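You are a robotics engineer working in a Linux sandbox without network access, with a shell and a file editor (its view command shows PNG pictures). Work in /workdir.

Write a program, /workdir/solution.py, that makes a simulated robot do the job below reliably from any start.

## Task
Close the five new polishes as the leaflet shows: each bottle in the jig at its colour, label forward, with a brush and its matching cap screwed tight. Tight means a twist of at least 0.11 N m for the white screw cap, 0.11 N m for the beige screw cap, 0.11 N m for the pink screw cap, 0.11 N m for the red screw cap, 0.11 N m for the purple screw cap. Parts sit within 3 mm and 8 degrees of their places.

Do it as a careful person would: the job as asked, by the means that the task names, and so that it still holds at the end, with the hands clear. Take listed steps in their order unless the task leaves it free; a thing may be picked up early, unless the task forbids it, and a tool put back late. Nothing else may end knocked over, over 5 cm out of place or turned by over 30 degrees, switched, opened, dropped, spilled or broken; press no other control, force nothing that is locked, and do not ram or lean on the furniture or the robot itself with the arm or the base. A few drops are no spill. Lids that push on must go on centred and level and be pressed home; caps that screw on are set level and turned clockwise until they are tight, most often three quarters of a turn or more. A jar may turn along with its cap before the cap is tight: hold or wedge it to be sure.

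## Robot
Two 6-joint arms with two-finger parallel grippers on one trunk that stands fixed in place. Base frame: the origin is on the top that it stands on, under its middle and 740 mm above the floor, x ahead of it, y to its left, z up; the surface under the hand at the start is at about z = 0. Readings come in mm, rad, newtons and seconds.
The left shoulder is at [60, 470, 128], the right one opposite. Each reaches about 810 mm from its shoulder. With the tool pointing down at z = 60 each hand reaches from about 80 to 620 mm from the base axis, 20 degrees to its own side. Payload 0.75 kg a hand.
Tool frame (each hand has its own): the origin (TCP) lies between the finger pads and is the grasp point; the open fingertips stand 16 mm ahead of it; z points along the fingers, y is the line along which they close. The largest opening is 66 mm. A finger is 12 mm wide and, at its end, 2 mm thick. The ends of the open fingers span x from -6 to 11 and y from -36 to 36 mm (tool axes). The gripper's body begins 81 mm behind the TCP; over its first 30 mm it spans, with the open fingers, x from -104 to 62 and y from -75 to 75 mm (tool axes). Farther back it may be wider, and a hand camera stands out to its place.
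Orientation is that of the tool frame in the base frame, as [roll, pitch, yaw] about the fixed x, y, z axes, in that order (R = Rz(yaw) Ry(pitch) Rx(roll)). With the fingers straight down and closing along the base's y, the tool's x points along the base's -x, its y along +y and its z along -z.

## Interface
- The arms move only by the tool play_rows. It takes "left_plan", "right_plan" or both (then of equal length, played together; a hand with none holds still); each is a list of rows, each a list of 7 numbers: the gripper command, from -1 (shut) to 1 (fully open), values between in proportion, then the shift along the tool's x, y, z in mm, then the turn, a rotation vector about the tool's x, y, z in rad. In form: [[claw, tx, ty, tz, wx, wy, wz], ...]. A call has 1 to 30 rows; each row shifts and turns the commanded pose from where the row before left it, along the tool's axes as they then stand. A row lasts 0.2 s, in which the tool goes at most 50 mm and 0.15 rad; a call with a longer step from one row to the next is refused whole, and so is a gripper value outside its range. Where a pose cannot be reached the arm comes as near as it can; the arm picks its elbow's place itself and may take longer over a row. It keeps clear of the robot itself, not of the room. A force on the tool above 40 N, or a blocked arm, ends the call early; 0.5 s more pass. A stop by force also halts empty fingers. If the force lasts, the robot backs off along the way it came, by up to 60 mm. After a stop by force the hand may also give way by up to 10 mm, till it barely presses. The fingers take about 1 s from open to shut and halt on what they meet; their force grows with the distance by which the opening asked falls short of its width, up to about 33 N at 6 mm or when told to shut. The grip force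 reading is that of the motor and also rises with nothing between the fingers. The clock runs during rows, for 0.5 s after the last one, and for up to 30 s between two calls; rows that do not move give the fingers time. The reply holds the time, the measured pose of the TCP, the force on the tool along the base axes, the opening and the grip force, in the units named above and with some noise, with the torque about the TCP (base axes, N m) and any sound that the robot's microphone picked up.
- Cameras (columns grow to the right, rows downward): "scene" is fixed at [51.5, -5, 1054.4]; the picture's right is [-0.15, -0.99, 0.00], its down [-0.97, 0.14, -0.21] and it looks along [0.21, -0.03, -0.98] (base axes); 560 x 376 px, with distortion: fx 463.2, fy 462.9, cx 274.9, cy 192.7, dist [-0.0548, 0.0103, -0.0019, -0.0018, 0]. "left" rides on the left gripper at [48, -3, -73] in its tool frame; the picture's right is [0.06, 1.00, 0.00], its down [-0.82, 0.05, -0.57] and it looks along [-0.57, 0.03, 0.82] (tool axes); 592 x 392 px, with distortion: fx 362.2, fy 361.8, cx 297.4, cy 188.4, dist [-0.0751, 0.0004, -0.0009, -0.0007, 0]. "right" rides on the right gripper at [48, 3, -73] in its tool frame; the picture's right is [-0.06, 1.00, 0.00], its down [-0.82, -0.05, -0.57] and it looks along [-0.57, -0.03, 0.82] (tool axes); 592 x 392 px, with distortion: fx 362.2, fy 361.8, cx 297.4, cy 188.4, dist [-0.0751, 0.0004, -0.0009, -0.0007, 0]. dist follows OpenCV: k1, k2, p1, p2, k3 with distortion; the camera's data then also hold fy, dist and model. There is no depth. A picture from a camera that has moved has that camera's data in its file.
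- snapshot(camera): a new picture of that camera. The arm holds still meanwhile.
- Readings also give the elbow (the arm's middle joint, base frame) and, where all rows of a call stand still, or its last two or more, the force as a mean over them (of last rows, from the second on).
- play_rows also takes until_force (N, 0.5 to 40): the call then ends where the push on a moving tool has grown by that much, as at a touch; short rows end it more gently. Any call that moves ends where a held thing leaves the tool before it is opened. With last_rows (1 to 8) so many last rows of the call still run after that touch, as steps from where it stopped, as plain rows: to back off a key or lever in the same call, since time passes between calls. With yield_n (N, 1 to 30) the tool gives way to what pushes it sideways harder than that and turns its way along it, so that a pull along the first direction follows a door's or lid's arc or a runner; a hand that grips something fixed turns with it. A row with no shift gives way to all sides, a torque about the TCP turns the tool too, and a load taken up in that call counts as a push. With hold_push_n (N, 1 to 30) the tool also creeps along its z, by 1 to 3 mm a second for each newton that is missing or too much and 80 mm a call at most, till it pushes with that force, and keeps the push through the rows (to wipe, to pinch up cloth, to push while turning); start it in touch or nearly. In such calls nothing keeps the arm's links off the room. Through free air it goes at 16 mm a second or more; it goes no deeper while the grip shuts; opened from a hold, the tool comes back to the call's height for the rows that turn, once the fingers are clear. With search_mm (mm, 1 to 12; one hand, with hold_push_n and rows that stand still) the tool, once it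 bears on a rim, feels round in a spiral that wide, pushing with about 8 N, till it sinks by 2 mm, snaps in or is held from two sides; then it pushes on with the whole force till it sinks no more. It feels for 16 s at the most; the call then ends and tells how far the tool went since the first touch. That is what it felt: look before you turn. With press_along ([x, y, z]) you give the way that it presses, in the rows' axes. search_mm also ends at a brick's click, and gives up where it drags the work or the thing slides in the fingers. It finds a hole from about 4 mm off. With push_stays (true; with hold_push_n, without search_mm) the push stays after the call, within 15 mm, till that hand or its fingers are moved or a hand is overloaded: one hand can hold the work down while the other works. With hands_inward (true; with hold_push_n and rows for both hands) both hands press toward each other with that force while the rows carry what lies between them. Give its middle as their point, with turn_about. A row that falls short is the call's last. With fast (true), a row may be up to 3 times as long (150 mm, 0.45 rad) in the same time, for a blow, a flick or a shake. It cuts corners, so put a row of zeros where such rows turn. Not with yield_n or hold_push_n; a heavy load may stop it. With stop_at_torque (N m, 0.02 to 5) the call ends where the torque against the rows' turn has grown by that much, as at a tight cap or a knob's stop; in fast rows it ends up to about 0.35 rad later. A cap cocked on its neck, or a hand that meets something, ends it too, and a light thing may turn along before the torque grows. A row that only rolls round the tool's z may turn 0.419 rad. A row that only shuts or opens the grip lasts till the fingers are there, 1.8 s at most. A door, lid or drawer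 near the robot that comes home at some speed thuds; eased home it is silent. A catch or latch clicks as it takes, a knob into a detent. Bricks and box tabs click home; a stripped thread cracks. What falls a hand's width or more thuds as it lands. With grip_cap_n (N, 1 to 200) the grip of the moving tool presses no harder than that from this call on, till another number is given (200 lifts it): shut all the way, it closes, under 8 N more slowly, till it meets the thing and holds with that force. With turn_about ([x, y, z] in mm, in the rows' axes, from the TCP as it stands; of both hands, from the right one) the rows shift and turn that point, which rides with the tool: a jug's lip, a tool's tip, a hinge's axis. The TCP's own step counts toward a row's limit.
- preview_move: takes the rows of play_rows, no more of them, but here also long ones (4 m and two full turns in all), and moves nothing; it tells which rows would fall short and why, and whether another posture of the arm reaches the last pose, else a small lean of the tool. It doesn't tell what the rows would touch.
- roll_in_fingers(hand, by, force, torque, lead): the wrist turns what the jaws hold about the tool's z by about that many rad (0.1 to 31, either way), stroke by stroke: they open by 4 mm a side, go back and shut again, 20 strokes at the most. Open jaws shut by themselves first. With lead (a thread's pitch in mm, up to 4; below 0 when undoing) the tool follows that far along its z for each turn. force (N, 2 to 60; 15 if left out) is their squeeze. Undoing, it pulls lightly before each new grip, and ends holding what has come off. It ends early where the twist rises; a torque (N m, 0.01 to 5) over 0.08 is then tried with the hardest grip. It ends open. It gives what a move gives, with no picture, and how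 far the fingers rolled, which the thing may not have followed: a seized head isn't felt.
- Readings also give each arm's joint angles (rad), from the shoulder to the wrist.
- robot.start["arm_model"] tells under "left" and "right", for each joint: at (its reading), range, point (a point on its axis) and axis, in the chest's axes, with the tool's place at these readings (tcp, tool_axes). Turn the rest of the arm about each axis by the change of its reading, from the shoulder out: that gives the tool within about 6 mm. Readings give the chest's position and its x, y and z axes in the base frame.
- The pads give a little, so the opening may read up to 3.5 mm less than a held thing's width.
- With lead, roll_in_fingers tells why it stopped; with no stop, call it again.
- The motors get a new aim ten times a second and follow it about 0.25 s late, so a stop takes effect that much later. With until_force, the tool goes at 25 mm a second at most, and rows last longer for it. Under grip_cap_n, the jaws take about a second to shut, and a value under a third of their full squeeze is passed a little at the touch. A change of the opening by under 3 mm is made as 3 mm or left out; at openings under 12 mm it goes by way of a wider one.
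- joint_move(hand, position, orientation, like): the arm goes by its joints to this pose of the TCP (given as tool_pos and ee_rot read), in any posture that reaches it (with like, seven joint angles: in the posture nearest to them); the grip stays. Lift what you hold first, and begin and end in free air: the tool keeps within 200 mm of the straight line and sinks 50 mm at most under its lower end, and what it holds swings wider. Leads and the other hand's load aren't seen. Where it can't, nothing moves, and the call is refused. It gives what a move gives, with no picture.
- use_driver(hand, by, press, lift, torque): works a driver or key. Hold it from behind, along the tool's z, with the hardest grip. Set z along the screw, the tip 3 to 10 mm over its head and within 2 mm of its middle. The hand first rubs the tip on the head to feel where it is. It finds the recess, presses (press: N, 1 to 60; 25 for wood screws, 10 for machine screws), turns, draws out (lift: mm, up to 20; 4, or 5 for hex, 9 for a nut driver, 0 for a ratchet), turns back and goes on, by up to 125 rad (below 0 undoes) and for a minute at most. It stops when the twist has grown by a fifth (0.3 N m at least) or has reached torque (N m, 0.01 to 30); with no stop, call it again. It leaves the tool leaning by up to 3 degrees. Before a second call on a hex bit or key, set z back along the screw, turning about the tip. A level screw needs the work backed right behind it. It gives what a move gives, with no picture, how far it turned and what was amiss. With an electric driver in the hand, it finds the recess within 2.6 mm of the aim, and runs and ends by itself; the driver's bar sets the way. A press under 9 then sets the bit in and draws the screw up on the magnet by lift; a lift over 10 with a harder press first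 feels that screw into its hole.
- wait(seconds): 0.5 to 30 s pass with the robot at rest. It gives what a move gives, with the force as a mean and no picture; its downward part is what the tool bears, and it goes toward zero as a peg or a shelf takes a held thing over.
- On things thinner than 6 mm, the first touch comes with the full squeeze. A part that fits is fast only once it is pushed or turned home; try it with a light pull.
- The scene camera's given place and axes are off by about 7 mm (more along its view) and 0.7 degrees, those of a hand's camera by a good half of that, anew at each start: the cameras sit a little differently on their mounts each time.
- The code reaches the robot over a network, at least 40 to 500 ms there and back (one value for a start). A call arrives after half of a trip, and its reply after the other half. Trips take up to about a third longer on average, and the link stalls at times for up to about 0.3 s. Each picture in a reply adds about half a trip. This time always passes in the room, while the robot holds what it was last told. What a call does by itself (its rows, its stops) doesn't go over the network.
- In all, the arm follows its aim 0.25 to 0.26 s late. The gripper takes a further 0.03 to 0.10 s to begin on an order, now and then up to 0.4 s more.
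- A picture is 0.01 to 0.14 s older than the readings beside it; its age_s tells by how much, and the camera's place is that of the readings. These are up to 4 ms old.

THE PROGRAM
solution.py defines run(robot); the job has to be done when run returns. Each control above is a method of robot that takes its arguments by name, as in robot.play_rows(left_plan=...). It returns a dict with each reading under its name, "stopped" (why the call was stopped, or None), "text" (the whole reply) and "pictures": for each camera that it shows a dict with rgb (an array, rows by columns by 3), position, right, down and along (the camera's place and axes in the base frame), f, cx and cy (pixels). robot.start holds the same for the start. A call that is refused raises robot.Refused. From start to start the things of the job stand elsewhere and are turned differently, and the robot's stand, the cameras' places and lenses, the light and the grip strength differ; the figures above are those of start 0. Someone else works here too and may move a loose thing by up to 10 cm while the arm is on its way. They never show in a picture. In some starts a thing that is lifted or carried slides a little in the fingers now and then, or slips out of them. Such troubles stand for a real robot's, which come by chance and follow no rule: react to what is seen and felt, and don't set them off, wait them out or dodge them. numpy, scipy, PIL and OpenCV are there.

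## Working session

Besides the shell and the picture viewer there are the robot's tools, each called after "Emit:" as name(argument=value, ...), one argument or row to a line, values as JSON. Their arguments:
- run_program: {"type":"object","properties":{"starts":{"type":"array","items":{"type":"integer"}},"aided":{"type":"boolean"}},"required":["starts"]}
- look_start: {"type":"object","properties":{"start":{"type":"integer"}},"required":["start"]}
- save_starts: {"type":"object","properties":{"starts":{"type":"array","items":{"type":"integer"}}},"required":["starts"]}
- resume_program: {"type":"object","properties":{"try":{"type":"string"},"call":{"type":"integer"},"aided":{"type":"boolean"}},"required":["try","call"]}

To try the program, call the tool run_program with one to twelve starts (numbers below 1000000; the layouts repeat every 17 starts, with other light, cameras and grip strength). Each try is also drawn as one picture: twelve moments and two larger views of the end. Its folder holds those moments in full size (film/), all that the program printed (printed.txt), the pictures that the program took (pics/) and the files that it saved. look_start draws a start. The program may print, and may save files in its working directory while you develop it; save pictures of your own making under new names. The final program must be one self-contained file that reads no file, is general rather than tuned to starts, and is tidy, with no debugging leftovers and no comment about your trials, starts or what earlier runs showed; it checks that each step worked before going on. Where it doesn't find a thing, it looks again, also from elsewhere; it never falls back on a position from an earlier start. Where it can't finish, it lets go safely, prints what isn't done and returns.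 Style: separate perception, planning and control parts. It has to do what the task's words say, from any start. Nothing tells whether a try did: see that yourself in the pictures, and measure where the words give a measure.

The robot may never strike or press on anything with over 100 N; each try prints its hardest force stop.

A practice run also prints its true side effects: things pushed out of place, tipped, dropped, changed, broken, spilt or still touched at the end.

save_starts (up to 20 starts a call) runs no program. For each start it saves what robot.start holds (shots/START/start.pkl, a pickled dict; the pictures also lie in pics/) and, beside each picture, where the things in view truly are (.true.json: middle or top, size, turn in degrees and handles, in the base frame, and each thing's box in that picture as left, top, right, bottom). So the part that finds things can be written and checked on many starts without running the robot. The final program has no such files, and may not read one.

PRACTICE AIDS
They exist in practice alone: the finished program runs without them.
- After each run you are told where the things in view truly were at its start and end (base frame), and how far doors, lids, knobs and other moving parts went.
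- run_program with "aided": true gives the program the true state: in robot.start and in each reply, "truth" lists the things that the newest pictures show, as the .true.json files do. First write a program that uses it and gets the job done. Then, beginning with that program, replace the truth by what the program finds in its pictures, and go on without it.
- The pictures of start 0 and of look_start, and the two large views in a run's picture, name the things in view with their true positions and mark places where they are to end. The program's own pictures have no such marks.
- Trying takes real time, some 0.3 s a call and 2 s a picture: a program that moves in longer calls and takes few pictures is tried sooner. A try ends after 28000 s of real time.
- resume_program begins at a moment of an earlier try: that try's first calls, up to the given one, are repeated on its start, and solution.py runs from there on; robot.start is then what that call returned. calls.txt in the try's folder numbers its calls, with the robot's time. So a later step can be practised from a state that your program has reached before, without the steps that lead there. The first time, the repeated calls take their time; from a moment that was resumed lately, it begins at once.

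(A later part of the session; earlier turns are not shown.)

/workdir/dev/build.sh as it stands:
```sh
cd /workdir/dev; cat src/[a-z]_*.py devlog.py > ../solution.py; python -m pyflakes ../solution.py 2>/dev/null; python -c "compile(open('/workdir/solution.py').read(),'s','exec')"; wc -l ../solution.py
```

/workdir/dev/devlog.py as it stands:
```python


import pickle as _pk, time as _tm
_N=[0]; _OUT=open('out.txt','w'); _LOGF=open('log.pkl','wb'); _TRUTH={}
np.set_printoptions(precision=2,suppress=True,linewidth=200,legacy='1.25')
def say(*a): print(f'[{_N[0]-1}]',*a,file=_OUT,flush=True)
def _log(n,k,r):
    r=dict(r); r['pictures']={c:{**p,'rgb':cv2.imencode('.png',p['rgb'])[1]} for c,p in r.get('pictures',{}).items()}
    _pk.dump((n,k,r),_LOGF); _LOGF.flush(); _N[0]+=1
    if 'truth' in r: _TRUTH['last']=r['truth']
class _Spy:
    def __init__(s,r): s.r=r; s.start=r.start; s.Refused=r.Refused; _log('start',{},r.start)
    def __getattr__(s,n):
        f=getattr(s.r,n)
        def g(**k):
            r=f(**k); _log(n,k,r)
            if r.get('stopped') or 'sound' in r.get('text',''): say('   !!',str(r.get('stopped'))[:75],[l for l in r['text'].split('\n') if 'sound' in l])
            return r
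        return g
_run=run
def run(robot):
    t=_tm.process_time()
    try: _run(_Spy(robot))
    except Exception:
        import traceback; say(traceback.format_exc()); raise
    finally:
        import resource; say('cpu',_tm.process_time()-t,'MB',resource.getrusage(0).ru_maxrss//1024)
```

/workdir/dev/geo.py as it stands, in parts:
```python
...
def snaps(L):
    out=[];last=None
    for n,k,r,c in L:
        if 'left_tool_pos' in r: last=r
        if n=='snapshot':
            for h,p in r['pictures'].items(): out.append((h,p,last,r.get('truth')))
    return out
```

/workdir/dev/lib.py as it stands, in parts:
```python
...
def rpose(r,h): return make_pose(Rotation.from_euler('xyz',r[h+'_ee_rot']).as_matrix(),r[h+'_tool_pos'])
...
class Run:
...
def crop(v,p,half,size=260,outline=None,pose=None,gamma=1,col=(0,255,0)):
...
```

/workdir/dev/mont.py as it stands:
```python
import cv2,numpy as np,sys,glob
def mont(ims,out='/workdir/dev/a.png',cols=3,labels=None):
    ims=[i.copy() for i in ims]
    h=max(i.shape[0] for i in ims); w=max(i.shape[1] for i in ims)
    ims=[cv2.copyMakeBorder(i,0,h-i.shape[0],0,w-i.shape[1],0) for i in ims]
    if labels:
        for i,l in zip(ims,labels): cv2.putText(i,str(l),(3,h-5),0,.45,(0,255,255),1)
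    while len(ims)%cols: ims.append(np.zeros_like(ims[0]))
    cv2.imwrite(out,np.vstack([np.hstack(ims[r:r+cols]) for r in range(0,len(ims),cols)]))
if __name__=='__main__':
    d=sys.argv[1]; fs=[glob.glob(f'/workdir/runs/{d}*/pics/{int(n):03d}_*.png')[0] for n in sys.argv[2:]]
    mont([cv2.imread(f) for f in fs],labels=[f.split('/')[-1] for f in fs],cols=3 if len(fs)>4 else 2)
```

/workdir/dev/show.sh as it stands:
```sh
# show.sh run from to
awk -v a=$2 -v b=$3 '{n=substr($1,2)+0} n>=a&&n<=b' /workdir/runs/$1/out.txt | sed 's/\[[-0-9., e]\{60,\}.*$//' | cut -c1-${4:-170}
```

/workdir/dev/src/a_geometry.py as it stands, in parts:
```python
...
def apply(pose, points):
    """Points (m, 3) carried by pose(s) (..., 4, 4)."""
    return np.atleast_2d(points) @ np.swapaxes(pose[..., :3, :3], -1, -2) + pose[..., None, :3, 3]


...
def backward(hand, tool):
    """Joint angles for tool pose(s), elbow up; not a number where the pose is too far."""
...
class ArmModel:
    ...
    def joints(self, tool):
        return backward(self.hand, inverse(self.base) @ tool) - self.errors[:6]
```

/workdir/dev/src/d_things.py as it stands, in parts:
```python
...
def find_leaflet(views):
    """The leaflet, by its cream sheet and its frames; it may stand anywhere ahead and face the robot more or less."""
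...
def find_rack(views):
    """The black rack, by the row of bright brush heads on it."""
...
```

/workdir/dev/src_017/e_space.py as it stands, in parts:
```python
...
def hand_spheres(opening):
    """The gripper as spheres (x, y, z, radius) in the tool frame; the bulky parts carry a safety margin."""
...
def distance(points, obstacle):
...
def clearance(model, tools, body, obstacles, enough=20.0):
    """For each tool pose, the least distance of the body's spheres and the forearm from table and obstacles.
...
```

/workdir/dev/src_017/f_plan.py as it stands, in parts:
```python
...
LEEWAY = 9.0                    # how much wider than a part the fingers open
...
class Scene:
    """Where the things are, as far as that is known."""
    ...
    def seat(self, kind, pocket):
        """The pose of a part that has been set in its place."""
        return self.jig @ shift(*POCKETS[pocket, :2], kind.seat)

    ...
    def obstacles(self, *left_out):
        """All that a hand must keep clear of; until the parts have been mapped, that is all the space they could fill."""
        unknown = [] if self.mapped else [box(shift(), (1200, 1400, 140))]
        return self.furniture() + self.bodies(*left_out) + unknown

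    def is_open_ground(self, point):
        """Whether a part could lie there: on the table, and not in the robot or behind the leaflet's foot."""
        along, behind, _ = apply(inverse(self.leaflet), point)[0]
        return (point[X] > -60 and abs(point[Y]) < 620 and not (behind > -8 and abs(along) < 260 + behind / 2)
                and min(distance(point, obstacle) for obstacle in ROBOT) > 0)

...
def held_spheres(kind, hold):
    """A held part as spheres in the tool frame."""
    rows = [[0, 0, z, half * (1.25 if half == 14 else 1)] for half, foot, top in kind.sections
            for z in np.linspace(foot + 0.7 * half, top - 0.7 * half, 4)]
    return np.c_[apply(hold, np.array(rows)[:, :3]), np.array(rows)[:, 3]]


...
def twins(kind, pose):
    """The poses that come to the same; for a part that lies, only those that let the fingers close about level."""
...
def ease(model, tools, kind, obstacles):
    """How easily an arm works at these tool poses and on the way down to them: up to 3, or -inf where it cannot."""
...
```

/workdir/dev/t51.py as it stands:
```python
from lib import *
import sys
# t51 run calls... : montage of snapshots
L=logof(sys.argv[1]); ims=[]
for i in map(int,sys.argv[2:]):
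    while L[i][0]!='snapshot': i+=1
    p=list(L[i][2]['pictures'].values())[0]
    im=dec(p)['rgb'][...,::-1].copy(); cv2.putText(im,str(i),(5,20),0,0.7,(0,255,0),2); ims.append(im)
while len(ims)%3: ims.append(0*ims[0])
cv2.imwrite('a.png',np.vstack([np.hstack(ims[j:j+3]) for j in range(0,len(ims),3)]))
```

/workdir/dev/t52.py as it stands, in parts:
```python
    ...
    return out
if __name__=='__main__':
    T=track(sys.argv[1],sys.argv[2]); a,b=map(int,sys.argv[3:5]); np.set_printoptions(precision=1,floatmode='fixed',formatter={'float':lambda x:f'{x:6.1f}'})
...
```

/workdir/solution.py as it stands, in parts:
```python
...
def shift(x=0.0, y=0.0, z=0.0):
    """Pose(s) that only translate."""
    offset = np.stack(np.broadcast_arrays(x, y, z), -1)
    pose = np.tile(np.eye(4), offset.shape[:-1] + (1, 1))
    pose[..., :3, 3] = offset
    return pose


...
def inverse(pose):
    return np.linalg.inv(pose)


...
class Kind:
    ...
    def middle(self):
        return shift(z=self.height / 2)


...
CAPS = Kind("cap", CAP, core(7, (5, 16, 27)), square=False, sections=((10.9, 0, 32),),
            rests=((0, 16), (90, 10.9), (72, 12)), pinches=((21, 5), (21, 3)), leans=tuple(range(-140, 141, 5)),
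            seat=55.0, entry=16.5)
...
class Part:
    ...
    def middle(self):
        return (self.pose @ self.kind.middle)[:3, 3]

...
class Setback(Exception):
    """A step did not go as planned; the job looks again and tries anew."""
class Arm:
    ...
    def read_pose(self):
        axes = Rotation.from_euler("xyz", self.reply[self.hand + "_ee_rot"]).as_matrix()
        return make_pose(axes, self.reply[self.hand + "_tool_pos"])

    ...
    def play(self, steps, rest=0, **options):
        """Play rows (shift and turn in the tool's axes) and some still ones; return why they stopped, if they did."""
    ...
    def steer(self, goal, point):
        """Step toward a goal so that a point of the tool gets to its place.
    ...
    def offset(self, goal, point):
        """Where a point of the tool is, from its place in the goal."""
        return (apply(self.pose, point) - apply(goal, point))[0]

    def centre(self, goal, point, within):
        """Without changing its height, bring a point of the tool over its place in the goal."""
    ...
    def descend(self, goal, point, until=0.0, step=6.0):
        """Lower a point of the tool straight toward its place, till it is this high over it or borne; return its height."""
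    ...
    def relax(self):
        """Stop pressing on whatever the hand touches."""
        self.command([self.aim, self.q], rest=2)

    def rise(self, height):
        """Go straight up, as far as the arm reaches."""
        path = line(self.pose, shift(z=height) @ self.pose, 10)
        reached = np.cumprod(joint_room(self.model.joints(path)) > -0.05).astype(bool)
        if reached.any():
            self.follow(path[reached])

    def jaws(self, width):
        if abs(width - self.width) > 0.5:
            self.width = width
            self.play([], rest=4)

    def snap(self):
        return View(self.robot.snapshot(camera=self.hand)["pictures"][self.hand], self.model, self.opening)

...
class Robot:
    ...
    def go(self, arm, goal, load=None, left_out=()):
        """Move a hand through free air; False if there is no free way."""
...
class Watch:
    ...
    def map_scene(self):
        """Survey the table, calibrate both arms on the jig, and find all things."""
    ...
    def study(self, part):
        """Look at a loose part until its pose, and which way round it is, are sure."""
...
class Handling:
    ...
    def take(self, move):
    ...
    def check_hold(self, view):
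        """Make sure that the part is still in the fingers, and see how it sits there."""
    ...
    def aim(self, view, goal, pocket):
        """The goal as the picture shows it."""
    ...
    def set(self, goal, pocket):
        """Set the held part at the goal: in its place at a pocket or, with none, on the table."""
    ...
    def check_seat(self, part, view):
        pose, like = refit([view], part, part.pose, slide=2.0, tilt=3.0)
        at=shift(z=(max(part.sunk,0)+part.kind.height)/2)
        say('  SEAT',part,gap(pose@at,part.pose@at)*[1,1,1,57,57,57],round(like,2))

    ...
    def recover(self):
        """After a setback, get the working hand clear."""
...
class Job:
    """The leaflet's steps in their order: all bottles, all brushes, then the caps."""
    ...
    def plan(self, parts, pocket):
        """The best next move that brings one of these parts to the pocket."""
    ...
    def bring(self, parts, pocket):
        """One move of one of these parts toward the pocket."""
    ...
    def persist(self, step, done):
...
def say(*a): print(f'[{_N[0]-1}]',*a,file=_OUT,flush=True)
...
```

```bash
cd /workdir/dev; cat > exp4.py <<'EOF'


import os as _os
_START=int(_os.getcwd().split('start')[-1])
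def _run(robot):
    rng=np.random.default_rng(_START)
    job=Job(robot); sc=job.scene; job.watch.map_scene(); H=job.handling
    pockets=[i for i in job.pockets("right") if sc.bottles[i].pose is not None and sc.bottles[i].middle[0]<600][-3:]
    for pocket in pockets:
        bottle = sc.bottles[pocket]
        job.persist(lambda: job.bring([bottle], pocket), lambda: bottle.pocket is not None)
    pockets=[i for i in pockets if sc.bottles[i].pocket is not None]
    for pocket in pockets:
        job.persist(lambda: job.bring([b for b in sc.brushes if b.pocket is None], pocket), lambda: any(b.pocket == pocket for b in sc.brushes))
    n=_START
    for pocket in pockets:
        part=sc.caps[pocket]; kind=CAPS; entry=kind.entry
        try:
            for k in range(4):
                try:
                    job.watch.study(part); mv=job.plan([part],pocket); H.take(mv)
                    if mv.final: break
                    H.set(mv.goal,None)
                except Setback as s: say('SETBACK',s); H.recover()
                if H.part is not None: break
            if H.part is None: continue
            arm=H.arm
            goals=twins(kind,sc.seat(CAPS,pocket)); worth=ease(arm.model,goals@inverse(H.hold),kind,sc.obstacles()); goal=goals[np.argmax(worth)]
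            if not job.robot.go(arm,shift(z=45)@goal@inverse(H.hold),held_spheres(kind,H.hold)): raise Setback('no route')
            for trial in range(8):
                a=rng.uniform(0,6.28); off=shift(1.1*np.cos(a),1.1*np.sin(a))
                for height in (entry + 10, entry + 4):
                    view = arm.snap(); hold = H.check_hold(view)
                    tool, foot = H.aim(view, goal, pocket) @ inverse(hold), hold[:3, 3]
                    arm.descend(tool, foot, height, step=9); arm.centre(tool, foot, 0.8)
                arm.descend(tool, foot, 9)
                arm.centre(off@tool, foot, 0.7)
                level=height=arm.offset(tool,foot)[Z]
                while height>1.5 and height-level<3.5 and level>-6:
                    level-=2.5; before=height; arm.steer(shift(z=level)@off@tool,foot); height=arm.offset(tool,foot)[Z]
                    if before-height>1.5 and arm.push<5: level=min(height,level+1)
                if height>3:
                    S=n%4; n+=1; ax=arm.read_pose()[:3,:3].T; down=[float(x) for x in ax@[0,0,-1]]
                    o0=arm.offset(tool,foot); f0=arm.push; res=[]
                    def star(size,angle):
                        d=np.r_[ax@[size*np.cos(angle),size*np.sin(angle),0],0,0,0]
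                        return [d/2,d/2]+[-d/2]*4+[d/2,d/2]
                    for k in range(3):
                        if S==0: arm.play([],rest=2,hold_push_n=3,search_mm=3,press_along=down); say(arm.reply['text'].split('\nt:')[0][:300] if not arm.reply['text'].startswith('t:') else arm.reply['text'][-300:])
                        elif S==3: arm.play(star(3.5,a+1+k*2.1),rest=1,hold_push_n=2,press_along=down)
                        else: arm.play(star(3.5 if S==1 else 6,a+1+k*2.1),rest=1)
                        res.append((round(arm.offset(tool,foot)[Z],1),round(arm.push)))
                        if arm.offset(tool,foot)[Z]<o0[Z]-1.5: break
                    if S in (0,3): arm.aim=arm.q
                    left=arm.descend(tool,foot) if arm.offset(tool,foot)[Z]<o0[Z]-1.0 else arm.offset(tool,foot)[Z]
                    say('TRIAL',S,'lean',np.degrees(np.arcsin(np.clip(mv.grip[Z,X],-1,1))).round(),o0,round(f0),res,'left',round(left,1),arm.offset(tool,foot)[:2])
                else: say('TRIAL free',round(height,1))
                arm.relax()
                if trial<7: arm.rise(entry+13-arm.offset(tool,foot)[Z])
            arm.jaws(kind.width+LEEWAY); part.pose,part.pocket=goal,pocket; H.part=None; arm.rise(45); H.check_seat(part,arm.snap())
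        except Setback as s:
            say('SETBACK',s); H.recover()
            if H.part is not None: H.arm.jaws(40); H.part=None
EOF
python - <<'EOF'
import re
p='/workdir/dev/src/f_plan.py'; s=open(p).read()
s=s.replace("return (point[X] > -60 and abs(point[Y]) < 620 and","return (-60 < point[X] < 600 and abs(point[Y]) < 620 and")
open(p,'w').write(s)
EOF
sh build.sh; cat exp4.py >> ../solution.py
```

```text
1833 ../solution.py
```

Emit:
run_program(
  starts=[1,3,8,10,12,13],
  aided=true,
)

```text
start 1: the program ran to its end; ended at 1424 s after 846 calls; force stops 0; side effects: none; picture: runs/021_start1/film.png
truly, at the start (base frame, mm): capping jig middle [300.0, 0.0, 12.0], turned -90.0 degrees; square white bottle middle [273.0, 267.0, 34.0], turned -80.0 degrees; polish brush middle [353.0, -194.0, 38.0], turned -90.0 degrees; square beige bottle middle [355.0, 219.0, 34.0], turned -80.0 degrees; polish brush middle [353.0, -231.0, 38.0], turned -90.0 degrees; square pink bottle middle [262.0, 329.0, 34.0], turned -80.0 degrees; polish brush middle [353.0, -268.0, 38.0], turned -90.0 degrees; square red bottle middle [319.0, 296.0, 34.0], turned 64.0 degrees; polish brush middle [353.0, -305.0, 38.0], turned -90.0 degrees; square purple bottle middle [284.0, 206.0, 34.0], turned -80.0 degrees; polish brush middle [353.0, -342.0, 38.0], turned -90.0 degrees; white screw cap middle [195.0, -306.0, 11.0], turned -176.0 degrees; beige screw cap middle [214.0, -179.0, 16.0], turned 169.0 degrees; pink screw cap middle [187.0, -362.0, 11.0], turned -67.0 degrees; red screw cap middle [276.0, -178.0, 19.0], turned 51.0 degrees; purple screw cap middle [305.0, -232.0, 19.0], turned -74.0 degrees
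truly, at the end (base frame, mm): capping jig middle [300.0, 0.0, 12.0], turned -90.0 degrees; square white bottle middle [273.0, 267.0, 34.0], turned -80.0 degrees; polish brush middle [353.0, -195.0, 38.0], turned -90.0 degrees; square beige bottle middle [355.0, 219.0, 34.0], turned -80.0 degrees; polish brush middle [353.0, -232.0, 38.0], turned -90.0 degrees; square pink bottle middle [306.0, 0.0, 36.0], turned -90.0 degrees; polish brush middle [307.0, -108.0, 46.0], turned 78.0 degrees; square red bottle middle [306.0, -54.0, 36.0], turned -90.0 degrees; polish brush middle [306.0, -54.0, 46.0], turned 96.0 degrees; square purple bottle middle [307.0, -108.0, 36.0], turned -90.0 degrees; white screw cap middle [195.0, -306.0, 11.0], turned -176.0 degrees; beige screw cap middle [214.0, -180.0, 16.0], turned 178.0 degrees; pink screw cap middle [306.0, 0.0, 71.0], turned 179.0 degrees; red screw cap middle [306.0, -54.0, 71.0], turned 179.0 degrees; purple screw cap middle [307.0, -108.0, 71.0], turned -105.0 degrees; cap board middle [309.0, -268.0, 27.0], turned -90.0 degrees

start 3: the program ran to its end; ended at 1143 s after 806 calls; force stops 0; side effects: none; picture: runs/021_start3/film.png
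truly, at the start (base frame, mm): capping jig middle [250.0, 50.0, 12.0], turned -90.0 degrees; square white bottle middle [227.0, 316.0, 34.0], turned -91.0 degrees; polish brush middle [303.0, -144.0, 38.0], turned -90.0 degrees; square beige bottle middle [293.0, 265.0, 34.0], turned -101.0 degrees; polish brush middle [303.0, -181.0, 38.0], turned -90.0 degrees; square pink bottle middle [228.0, 378.0, 34.0], turned -91.0 degrees; polish brush middle [303.0, -218.0, 38.0], turned -90.0 degrees; square red bottle middle [299.0, 315.0, 34.0], turned -91.0 degrees; polish brush middle [303.0, -255.0, 38.0], turned -90.0 degrees; square purple bottle middle [226.0, 254.0, 34.0], turned -91.0 degrees; polish brush middle [303.0, -292.0, 38.0], turned -90.0 degrees; white screw cap middle [191.0, -243.0, 19.0], turned 75.0 degrees; beige screw cap middle [233.0, -127.0, 19.0], turned 147.0 degrees; pink screw cap middle [202.0, -389.0, 11.0], turned -124.0 degrees; red screw cap middle [86.0, -78.0, 11.0], turned -39.0 degrees; purple screw cap middle [220.0, -200.0, 19.0], turned -121.0 degrees
truly, at the end (base frame, mm): capping jig middle [250.0, 50.0, 12.0], turned -90.0 degrees; square white bottle middle [227.0, 316.0, 34.0], turned -91.0 degrees; polish brush middle [256.0, -58.0, 46.0], turned 91.0 degrees; square beige bottle middle [293.0, 265.0, 34.0], turned -101.0 degrees; square pink bottle middle [256.0, 50.0, 36.0], turned -90.0 degrees; square red bottle middle [257.0, -5.0, 36.0], turned -90.0 degrees; polish brush middle [302.0, -256.0, 38.0], turned -90.0 degrees; square purple bottle middle [256.0, -58.0, 36.0], turned -89.0 degrees; white screw cap middle [187.0, -242.0, 19.0], turned 166.0 degrees; pink screw cap middle [256.0, 50.0, 71.0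], turned -177.0 degrees; red screw cap middle [257.0, -5.0, 71.0], turned -169.0 degrees; purple screw cap middle [256.0, -58.0, 71.0], turned 165.0 degrees; cap board middle [259.0, -219.0, 27.0], turned -90.0 degrees; bottle board middle [263.0, 316.0, 4.0], turned -91.0 degrees; polish batch leaflet middle [488.0, 101.0, 133.0], turned -95.0 degrees

start 8: the program ran to its end; ended at 1298 s after 844 calls; force stops 0; side effects: none; picture: runs/021_start8/film.png
truly, at the start (base frame, mm): capping jig middle [250.0, 50.0, 12.0], turned -90.0 degrees; square white bottle middle [224.0, 318.0, 34.0], turned -90.0 degrees; polish brush middle [303.0, -144.0, 38.0], turned -90.0 degrees; square beige bottle middle [307.0, 253.0, 34.0], turned -38.0 degrees; polish brush middle [303.0, -181.0, 38.0], turned -90.0 degrees; square pink bottle middle [224.0, 380.0, 34.0], turned -90.0 degrees; polish brush middle [303.0, -218.0, 38.0], turned -90.0 degrees; square red bottle middle [298.0, 343.0, 34.0], turned 71.0 degrees; polish brush middle [303.0, -255.0, 38.0], turned -90.0 degrees; square purple bottle middle [224.0, 256.0, 34.0], turned -90.0 degrees; polish brush middle [303.0, -292.0, 38.0], turned -90.0 degrees; white screw cap middle [208.0, -258.0, 24.0], turned -90.0 degrees; beige screw cap middle [52.0, -88.0, 11.0], turned -92.0 degrees; pink screw cap middle [227.0, -374.0, 11.0], turned 132.0 degrees; red screw cap middle [126.0, -172.0, 11.0], turned -151.0 degrees; purple screw cap middle [266.0, -205.0, 19.0], turned 115.0 degrees
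truly, at the end (base frame, mm): capping jig middle [250.0, 50.0, 12.0], turned -90.0 degrees; square white bottle middle [224.0, 318.0, 34.0], turned -90.0 degrees; polish brush middle [302.0, -145.0, 38.0], turned -90.0 degrees; square beige bottle middle [307.0, 253.0, 34.0], turned -38.0 degrees; polish brush middle [302.0, -182.0, 38.0], turned -90.0 degrees; square pink bottle middle [256.0, 51.0, 36.0], turned -90.0 degrees; white screw cap middle [207.0, -259.0, 24.0], turned -90.0 degrees; beige screw cap middle [52.0, -88.0, 11.0], turned -92.0 degrees; pink screw cap middle [256.0, 51.0, 71.0], turned -167.0 degrees; red screw cap middle [255.0, -4.0, 71.0], turned -49.0 degrees; purple screw cap middle [256.0, -57.0, 71.0], turned 142.0 degrees; cap board middle [259.0, -219.0, 27.0], turned -90.0 degrees; polish batch leaflet middle [502.0, 67.0, 133.0], turned -97.0 degrees; bottle board middle [260.0, 318.0, 4.0], turned -90.0 degrees; swatch display leaflet middle [359.0, -840.0, 153.0], turned -90.0 degrees

start 10: the program ran to its end; ended at 1109 s after 693 calls; force stops 0; side effects: none; picture: runs/021_start10/film.png
truly, at the start (base frame, mm): capping jig middle [250.0, 50.0, 12.0], turned -90.0 degrees; square white bottle middle [240.0, 303.0, 34.0], turned -145.0 degrees; polish brush middle [305.0, -152.0, 38.0], turned -88.0 degrees; square beige bottle middle [289.0, 258.0, 34.0], turned -89.0 degrees; polish brush middle [307.0, -189.0, 38.0], turned -88.0 degrees; square pink bottle middle [215.0, 380.0, 34.0], turned -89.0 degrees; polish brush middle [308.0, -226.0, 38.0], turned -88.0 degrees; square red bottle middle [266.0, 361.0, 34.0], turned -72.0 degrees; polish brush middle [309.0, -263.0, 38.0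], turned -88.0 degrees; square purple bottle middle [217.0, 256.0, 34.0], turned -89.0 degrees; polish brush middle [310.0, -300.0, 38.0], turned -88.0 degrees; white screw cap middle [213.0, -326.0, 19.0], turned -152.0 degrees; beige screw cap middle [242.0, -152.0, 24.0], turned -88.0 degrees; pink screw cap middle [157.0, -246.0, 11.0], turned 142.0 degrees; red screw cap middle [136.0, -77.0, 11.0], turned 99.0 degrees; purple screw cap middle [266.0, -214.0, 19.0], turned 9.0 degrees
truly, at the end (base frame, mm): capping jig middle [250.0, 50.0, 12.0], turned -90.0 degrees; square white bottle middle [240.0, 303.0, 34.0], turned -145.0 degrees; polish brush middle [304.0, -154.0, 38.0], turned -89.0 degrees; square beige bottle middle [289.0, 258.0, 34.0], turned -89.0 degrees; polish brush middle [305.0, -191.0, 38.0], turned -89.0 degrees; square pink bottle middle [257.0, 50.0, 36.0], turned -90.0 degrees; white screw cap middle [210.0, -328.0, 19.0], turned -143.0 degrees; beige screw cap middle [242.0, -153.0, 24.0], turned -89.0 degrees; red screw cap middle [40.0, -111.0, 11.0], turned 162.0 degrees; purple screw cap middle [257.0, -58.0, 71.0], turned 106.0 degrees; cap board middle [263.0, -228.0, 27.0], turned -89.0 degrees; polish batch leaflet middle [506.0, 0.0, 133.0], turned -82.0 degrees; bottle board middle [252.0, 319.0, 4.0], turned -89.0 degrees

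start 12: the program ran to its end; ended at 1217 s after 821 calls; force stops 0; side effects: none; picture: runs/021_start12/film.png
truly, at the start (base frame, mm): capping jig middle [277.0, 39.0, 12.0], turned 19.0 degrees; square white bottle middle [284.0, 304.0, 34.0], turned 82.0 degrees; polish brush middle [353.0, -144.0, 38.0], turned -90.0 degrees; square beige bottle middle [346.0, 265.0, 34.0], turned -84.0 degrees; polish brush middle [353.0, -181.0, 38.0], turned -90.0 degrees; square pink bottle middle [287.0, 381.0, 34.0], turned -114.0 degrees; polish brush middle [353.0, -218.0, 38.0], turned -90.0 degrees; square red bottle middle [340.0, 327.0, 34.0], turned -84.0 degrees; polish brush middle [353.0, -255.0, 38.0], turned -90.0 degrees; square purple bottle middle [275.0, 257.0, 34.0], turned -84.0 degrees; polish brush middle [353.0, -292.0, 38.0], turned -90.0 degrees; white screw cap middle [236.0, -239.0, 19.0], turned -134.0 degrees; beige screw cap middle [196.0, -67.0, 11.0], turned 139.0 degrees; pink screw cap middle [150.0, -324.0, 11.0], turned -8.0 degrees; red screw cap middle [193.0, -151.0, 11.0], turned 168.0 degrees; purple screw cap middle [319.0, -213.0, 19.0], turned 49.0 degrees
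truly, at the end (base frame, mm): capping jig middle [277.0, 39.0, 12.0], turned 19.0 degrees; square white bottle middle [173.0, 9.0, 36.0], turned 19.0 degrees; square beige bottle middle [224.0, 28.0, 36.0], turned 19.0 degrees; square pink bottle middle [275.0, 46.0, 36.0], turned 19.0 degrees; polish brush middle [353.0, -218.0, 38.0], turned -90.0 degrees; square red bottle middle [340.0, 327.0, 34.0], turned -84.0 degrees; polish brush middle [353.0, -255.0, 38.0], turned -90.0 degrees; square purple bottle middle [275.0, 257.0, 34.0], turned -84.0 degrees; white screw cap middle [173.0, 9.0, 71.0], turned -161.0 degrees; beige screw cap middle [224.0, 28.0, 71.0], turned -118.0 degrees; pink screw cap middle [275.0, 46.0, 71.0], turned 64.0 degrees; red screw cap middle [193.0, -151.0, 11.0], turned 168.0 degrees; purple screw cap middle [316.0, -212.0, 19.0], turned 140.0 degrees; bottle board middle [304.0, 323.0, 4.0], turned -84.0 degrees; cap board middle [309.0, -218.0, 27.0], turned -90.0 degrees; polish batch leaflet middle [562.0, 110.0, 133.0], turned -84.0 degrees

start 13: the program ran to its end; ended at 1545 s after 792 calls; force stops 0; side effects: none; picture: runs/021_start13/film.png
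truly, at the start (base frame, mm): capping jig middle [275.0, 51.0, 12.0], turned 83.0 degrees; square white bottle middle [247.0, 307.0, 34.0], turned 149.0 degrees; polish brush middle [303.0, -144.0, 38.0], turned -90.0 degrees; square beige bottle middle [296.0, 256.0, 34.0], turned -90.0 degrees; polish brush middle [303.0, -181.0, 38.0], turned -90.0 degrees; square pink bottle middle [224.0, 380.0, 34.0], turned -90.0 degrees; polish brush middle [303.0, -218.0, 38.0], turned -90.0 degrees; square red bottle middle [296.0, 318.0, 34.0], turned -90.0 degrees; polish brush middle [303.0, -255.0, 38.0], turned -90.0 degrees; square purple bottle middle [224.0, 256.0, 34.0], turned -90.0 degrees; polish brush middle [303.0, -292.0, 38.0], turned -90.0 degrees; white screw cap middle [186.0, -284.0, 19.0], turned 42.0 degrees; beige screw cap middle [148.0, -220.0, 11.0], turned -118.0 degrees; pink screw cap middle [133.0, -339.0, 11.0], turned 55.0 degrees; red screw cap middle [221.0, -137.0, 19.0], turned -7.0 degrees; purple screw cap middle [240.0, -218.0, 24.0], turned -90.0 degrees
truly, at the end (base frame, mm): capping jig middle [275.0, 51.0, 12.0], turned 83.0 degrees; square white bottle middle [256.0, -55.0, 36.0], turned 83.0 degrees; square beige bottle middle [262.0, -2.0, 36.0], turned 83.0 degrees; square pink bottle middle [270.0, 60.0, 35.0], turned 83.0 degrees; square red bottle middle [296.0, 318.0, 34.0], turned -90.0 degrees; polish brush middle [302.0, -256.0, 38.0], turned -90.0 degrees; square purple bottle middle [224.0, 256.0, 34.0], turned -90.0 degrees; polish brush middle [302.0, -293.0, 38.0], turned -90.0 degrees; white screw cap middle [256.0, -55.0, 71.0], turned -67.0 degrees; beige screw cap middle [262.0, -2.0, 71.0], turned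 45.0 degrees; pink screw cap middle [273.0, 89.0, 53.0], turned -92.0 degrees; red screw cap middle [223.0, -139.0, 19.0], turned -21.0 degrees; purple screw cap middle [239.0, -219.0, 24.0], turned -90.0 degrees; cap board middle [259.0, -219.0, 27.0], turned -90.0 degrees; bottle board middle [260.0, 318.0, 4.0], turned -90.0 degrees; polish batch leaflet middle [527.0, 99.0, 133.0], turned -100.0 degrees
```

```bash
cd /workdir/runs; for r in 021_start*; do echo $r; grep -E "TRIAL [0-9]|SETBACK|SLID|Traceback|!!" $r/out.txt | cut -c1-150; grep -c "TRIAL free" $r/out.txt; done
```

```text
021_start1
[186] SETBACK the purple bottle does not go in
[400] TRIAL 1 lean -45.0 [-1.32 -1.99  6.49] 7 [(6.3, 6), (6.5, 7), (6.0, 8)] left 6.0 [-0.39 -2.49]
[513] TRIAL 2 lean -45.0 [ 0.04 -0.93  6.02] 1 [(4.0, -1)] left 0.6 [ 0.24 -1.04]
[598] TRIAL 3 lean 50.0 [ 1.69 -0.24 13.72] 8 [(13.6, 4), (13.6, 4), (12.1, 2)] left -0.2 [-0.62 -1.6 ]
[652]    !! stopped in row 2 (right hand): it sank and bears again, or is held from two []
[652] TRIAL 0 lean 50.0 [ 1.19  0.8  12.59] 10 [(-0.4, 5)] left -0.4 [0.41 0.01]
[689] TRIAL 1 lean 50.0 [0.31 0.72 5.39] 4 [(2.3, 2)] left 0.2 [0.63 0.65]
[737] TRIAL 2 lean 45.0 [1.52 1.89 6.32] 9 [(1.6, 2)] left 0.9 [0.28 1.91]
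18
021_start10
[359] TRIAL 2 lean 65.0 [0.75 1.19 5.33] 6 [(-0.4, 3)] left -0.4 [ 0.06 -0.6 ]
[409] TRIAL 3 lean 65.0 [ 1.11  1.24 12.61] 1 [(-0.1, 6)] left -0.1 [0.32 0.66]
[426] TRIAL 0 lean 65.0 [ 0.9   0.34 11.5 ] 2 [(-0.7, 6)] left -0.7 [-0.56 -1.52]
[444] TRIAL 1 lean 65.0 [ 0.36  1.24 13.32] 6 [(13.3, 7), (13.3, 6), (13.3, 7)] left 13.3 [0.31 3.24]
[466] TRIAL 2 lean 65.0 [ 0.42 -1.07 11.93] 4 [(6.7, 0)] left -0.3 [ 0.56 -0.33]
[505] SETBACK no route
11
021_start12
[375]    !! stopped in row 2 (left hand): it sank and bears again, or is held from two  []
[377] TRIAL 0 lean 45.0 [-0.17  1.53  7.64] 5 [(1.1, 5)] left 0.9 [ 0.35 -0.67]
[488] SETBACK something was moved near the beige cap
[529] TRIAL 1 lean -60.0 [1.09 1.46 5.11] 7 [(1.0, 2)] left -0.2 [1.19 0.59]
[648] SETBACK something was moved near the white cap
[685] TRIAL 2 lean -45.0 [-1.49  1.6   6.4 ] 8 [(5.9, 8), (5.0, 6), (0.1, 2)] left 0.1 [-1.51 -1.98]
[707] TRIAL 3 lean -45.0 [-0.42 -0.04 12.83] 13 [(13.3, 4), (13.3, 3), (13.3, 4)] left 13.3 [ 0.39 -2.19]
[724]    !! stopped in row 2 (right hand): it sank and bears again, or is held from two []
[724] TRIAL 0 lean -45.0 [-0.55  2.2  13.45] 2 [(-0.1, 4)] left -0.1 [ 0.71 -1.84]
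[742] TRIAL 1 lean -45.0 [ 1.87  3.25 13.89] 6 [(13.9, 5), (13.9, 6), (13.9, 5)] left 13.9 [2.68 5.49]
[799] TRIAL 2 lean -45.0 [-0.2   0.53 12.27] 7 [(5.8, -1)] left 0.2 [-0.26  0.66]
17
021_start13
[355] TRIAL 1 lean -50.0 [0.52 0.42 4.99] 5 [(4.8, 5), (4.3, 4), (4.8, 6)] left 4.8 [0.41 2.38]
[370] TRIAL 2 lean -50.0 [0.23 0.35 4.77] 6 [(-0.3, 3)] left -0.3 [-0.05  0.25]
[407] TRIAL 3 lean -50.0 [ 0.03  1.69 12.51] 13 [(11.8, 4), (12.0, 6), (11.9, 3)] left 11.9 [ 0.08 -2.61]
[428] TRIAL 0 lean -50.0 [ 1.56  1.28 13.53] 8 [(12.9, 5), (12.2, 5), (12.5, 5)] left 12.3 [1.72 1.52]
[431]   SLID
[445] TRIAL 1 lean -50.0 [-0.61  0.15 13.62] 1 [(13.6, -1), (13.8, -1), (15.2, 0)] left 15.2 [-3.15  0.28]
[467] TRIAL 2 lean -50.0 [-0.57  0.41 13.57] 4 [(14.0, 2), (14.0, 1), (13.9, 0)] left 13.9 [-1.52 -2.27]
[490] TRIAL 3 lean -50.0 [ 0.59  0.14 13.04] 4 [(12.7, 2), (12.6, 5), (12.6, 3)] left 12.6 [-0.12  2.48]
[665] TRIAL 0 lean 55.0 [-0.8   0.53  7.06] 10 [(3.3, 5)] left 1.0 [0.86 0.09]
[754] TRIAL 1 lean 55.0 [ 1.89  0.05 14.16] 4 [(14.1, 2), (14.0, 2), (14.0, 1)] left 14.0 [ 2.34 -0.78]
15
021_start3
[182] SETBACK the purple bottle does not go in
[377] TRIAL 3 lean -50.0 [0.7  0.94 4.83] 6 [(1.3, 0)] left -0.5 [-0.28  0.89]
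[712]    !! stopped in row 2 (right hand): it sank and bears again, or is held from two []
[712] TRIAL 0 lean -65.0 [ 0.71 -0.16  4.41] 5 [(-0.2, 6)] left -0.2 [2.12 1.5 ]
22
021_start8
[366]    !! stopped in row 2 (right hand): it sank and bears again, or is held from two []
[366] TRIAL 0 lean -65.0 [ 2.91 -0.16 12.89] 2 [(-1.2, 5)] left -1.2 [-1.87  1.33]
[473] TRIAL 1 lean -65.0 [0.45 0.76 7.36] 2 [(4.8, 2)] left -1.3 [0.09 0.85]
[507] TRIAL 2 lean 50.0 [1.86 1.27 5.17] 7 [(-0.1, 2)] left -0.1 [ 1.44 -0.22]
[724] TRIAL 3 lean -45.0 [ 0.12 -0.66  6.54] -1 [(2.1, 2)] left -0.2 [ 0.77 -1.3 ]
20
```

```bash
cd /workdir/dev; sh show.sh 021_start13 398 450 170 | grep -v alt; python t51.py 021_start13 412 431 470 494 510 520
```

```text
[400]    descend 9 0.3/15.0(+0.8,0N) 3.0/12.9(+3.9,4N) 3.5/12.8(+7.8,7N) 4.7/12.9(+11.7,8N) [-1.4  0.5  0.1]
[402]    centre 3.7/0.0 1.5/-0.0 0.6/-0.2
[407] TRIAL 3 lean -50.0 [ 0.03  1.69 12.51] 13 [(11.8, 4), (12.0, 6), (11.9, 3)] left 11.9 [ 0.08 -2.61]
[410]   HOLD pink cap [-0.79 -0.48 -0.71  0.05 -0.26 -0.06] 0.7 
[410]   AIM [-0.07 -0.37 -0.08] 0.2 0.49
[410]    descend 26.5 [ 3.3 -1.3  0.2]
[412]    centre 6.0/-0.0 2.1/3.8 0.8/-0.3
[413]   HOLD pink cap [-0.74 -0.46 -0.69  0.06 -0.28 -0.08] 0.68 
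[413]   AIM [-0.39  1.6   0.46] 0.21 0.4
[413]    descend 20.5 [-0.5 -0.1  0. ]
[416]    centre 0.8/0.0 1.2/-0.9 1.3/-0.3 0.8/-0.1
[419]    descend 9 2.9/14.9(+1.2,1N) 2.0/14.1(+5.1,5N) 3.6/13.5(+9.6,9N) [-0.5 -0.9  0.6]
[422]    centre 2.7/0.0 1.8/-0.1 1.2/0.4 0.5/0.6
[425] 0.0, 1.595, 1.005, 0.773, -1.676]
[426] , 0.471, 0.0, 1.59, 0.991, 0.77, -1.656]
[427]  0.478, 0.0, 1.581, 0.995, 0.782, -1.672]
[428]    descend 0.0 2.3/12.3(+4.0,10N) [-0.4 -0.4  0.5]
[428] TRIAL 0 lean -50.0 [ 1.56  1.28 13.53] 8 [(12.9, 5), (12.2, 5), (12.5, 5)] left 12.3 [1.72 1.52]
[431]   HOLD pink cap [-0.77 -0.26 -0.88  0.04 -9.92 -0.04] 0.91 
[431]   SLID
[431]   AIM [0.93 1.75 0.38] 0.19 0.45
[431]    descend 26.5 [-7.8 -5.3  2.2]
[432]    centre 6.1/0.0 0.6/1.6
[433]   HOLD pink cap [ 0.03 -0.06 -0.07  0.02  0.01 -0.02] 0.92 
[433]   AIM [-0.13 -0.82 -0.17] 0.2 0.55
[433]    descend 20.5 [-0.1  0.2  0.2]
[436]    descend 9 0.5/14.0(+0.3,-1N) 2.2/13.8(+4.8,3N) 5.6/13.4(+9.2,8N) [-1.3 -0.3  0.4]
[440]    centre 5.9/-0.0 1.5/0.2 2.1/0.2 1.2/0.3 0.3/0.3
[445] TRIAL 1 lean -50.0 [-0.61  0.15 13.62] 1 [(13.6, -1), (13.8, -1), (15.2, 0)] left 15.2 [-3.15  0.28]
[448]   HOLD pink cap [ 0.03 -0.04 -0.06  0.02 -0.02 -0.02] 0.97 
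[448]   AIM [0.46 0.05 0.01] 0.22 0.4
```

View /workdir/dev/a.png

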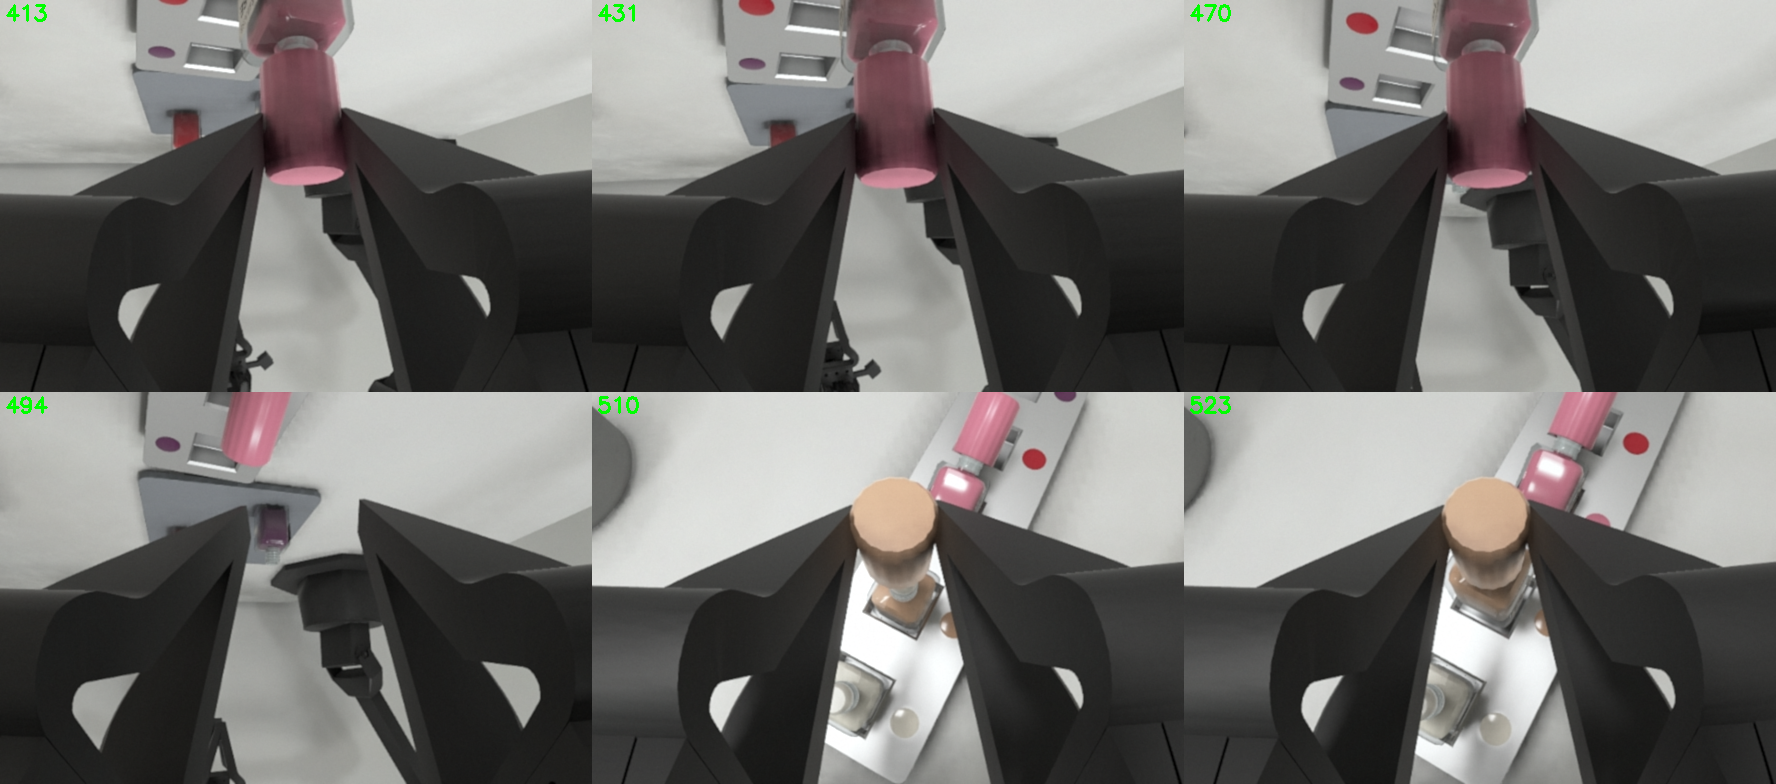

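```bash
cd /workdir/dev; cat > t56.py <<'EOF'
from lib import *
import re,ast
def drops():
    for run in ('018_start1000','018_start1002','018_start2001','018_start2002'):
        R=Run(run); lines=R.out.split('\n')
        for k,l in enumerate(lines):
            m=re.match(r'\[(\d+)\] FELL (.*?) (\{.*\})',l)
            if m:
                close=[]
                for l2 in lines[k+1:k+8]:
                    if 'CLOSE' in l2: close.append(int(l2[1:l2.index(']')]))
                    elif 'MOVE' in l2 or 'follow' in l2: break
                yield R,int(m.group(1)),m.group(2),ast.literal_eval(m.group(3)),close
if __name__=='__main__':
    ims=[]
    for R,i,name,t,close in drops():
        if name==sys.argv[1] or sys.argv[1]=='odd' and name!='brush' and t['tilt'] not in (0,90,180):
            row=[crop(R.view(j),t['centre'],55,190) for j in ([i]+close)[:2]]
            while len(row)<2: row.append(0*row[0])
            im=np.hstack(row); cv2.putText(im,f"{R.name[9:]} {i} t{t['tilt']} z{t['centre'][2]:.0f}",(3,14),0,0.45,(0,160,0),1); ims.append(im)
    while len(ims)%4: ims.append(0*ims[0])
    cv2.imwrite('a.png',np.vstack([np.hstack(ims[j:j+4]) for j in range(0,len(ims),4)]))
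EOF
python t56.py brush
```

```text
(no output)
```

View /workdir/dev/a.png

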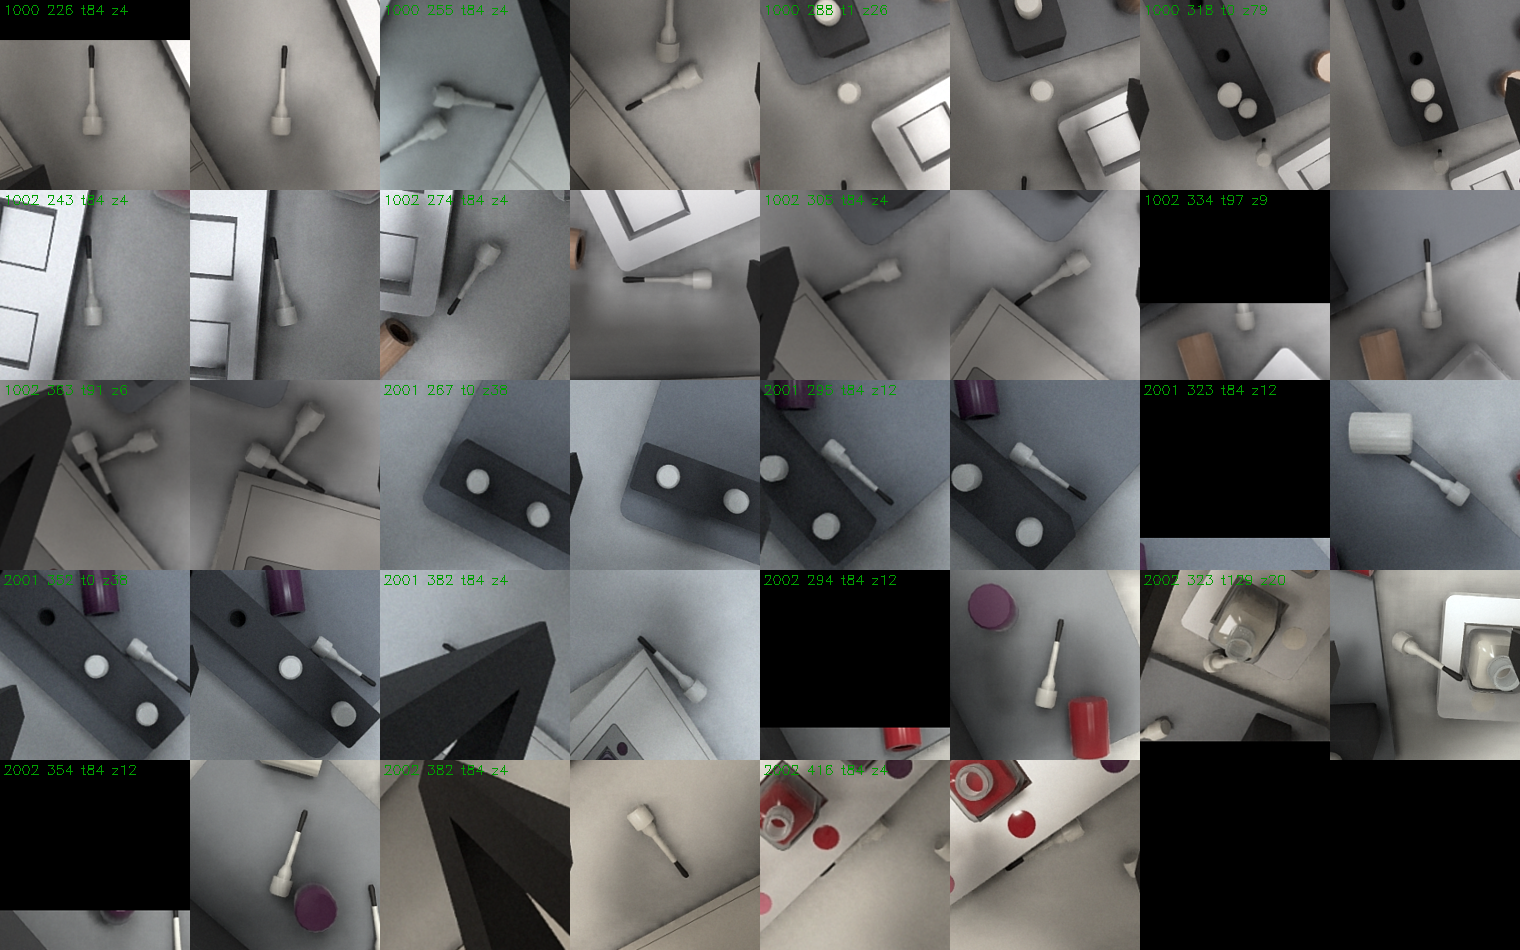

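```bash
cd /workdir/dev; sh show.sh 021_start10 485 506 150 | grep -E "MOVE|route|SETB|grip"; cat > t57.py <<'EOF'
from lib import *
import re
def scene_of(R):
    sc=Scene(); sc.jig=R.jig; sc.mapped=True
    V=[R.view(i) for i in R.snaps[:36]]
    sc.leaflet,sc.rack=find_leaflet(V),find_rack(V)
    return sc
if __name__=='__main__':
    R=Run('021_start10'); sc=scene_of(R); M=R.M['right']
    i=max(j for j in range(505) if R.L[j][0]=='play_rows'); q=backward('right',rpose(R.L[i][2],'right')); print(q,M.tool(q))
    body=hand_spheres(22)
    for h in (0,20,40,60,90,120,160,210):
        t=shift(z=h)@M.tool(q); print(h,M.joints(t),clearance(M,t[None],body,sc.obstacles()),[round(float((distance(apply(t,body[:,:3]),o)-body[:,3]).min())) for o in sc.obstacles()])
EOF
python t57.py
```

```text
[503]   gripped red cap 20.9 [ 0.31 -0.09 -1.65 -0.02 -0.09  0.07]
[505]    no route right [131.36 -81.67  48.5 ] [248.8   -2.48 123.58]
[505] SETBACK no route
[ 1.65  0.27  1.98 -0.68  1.04  1.97] [[ -0.81  -0.16   0.56 131.36]
 [ -0.14   0.99   0.09 -81.67]
 [ -0.57  -0.01  -0.82  48.5 ]
 [  0.     0.     0.     1.  ]]
0 [ 1.65  0.27  1.98 -0.68  1.04  1.97] [12.11] [42, 12, 29, 370, 192, 422, 245, 272, 423, 611, 74, 156, 62]
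20 [ 1.65  0.23  1.96 -0.66  1.09  1.93] [20.] [54, 24, 29, 373, 196, 422, 245, 275, 423, 611, 80, 156, 74]
40 [ 1.65  0.2   1.93 -0.64  1.14  1.88] [20.] [71, 41, 29, 377, 201, 422, 245, 280, 423, 611, 90, 158, 87]
60 [ 1.65  0.16  1.9  -0.62  1.19  1.84] [20.] [88, 55, 29, 381, 209, 422, 245, 286, 423, 611, 102, 162, 102]
90 [ 1.65  0.12  1.85 -0.59  1.26  1.77] [20.] [115, 76, 29, 389, 222, 424, 246, 297, 423, 611, 125, 173, 128]
120 [ 1.65  0.09  1.79 -0.58  1.34  1.71] [20.] [140, 102, 29, 399, 239, 428, 250, 311, 423, 611, 150, 187, 155]
160 [ 1.65  0.06  1.69 -0.56  1.44  1.64] [20.] [171, 137, 29, 415, 264, 435, 261, 331, 423, 611, 185, 212, 192]
210 [ 1.65  0.04  1.54 -0.55  1.58  1.54] [20.] [214, 177, 29, 439, 300, 448, 281, 356, 423, 611, 231, 249, 240]
```

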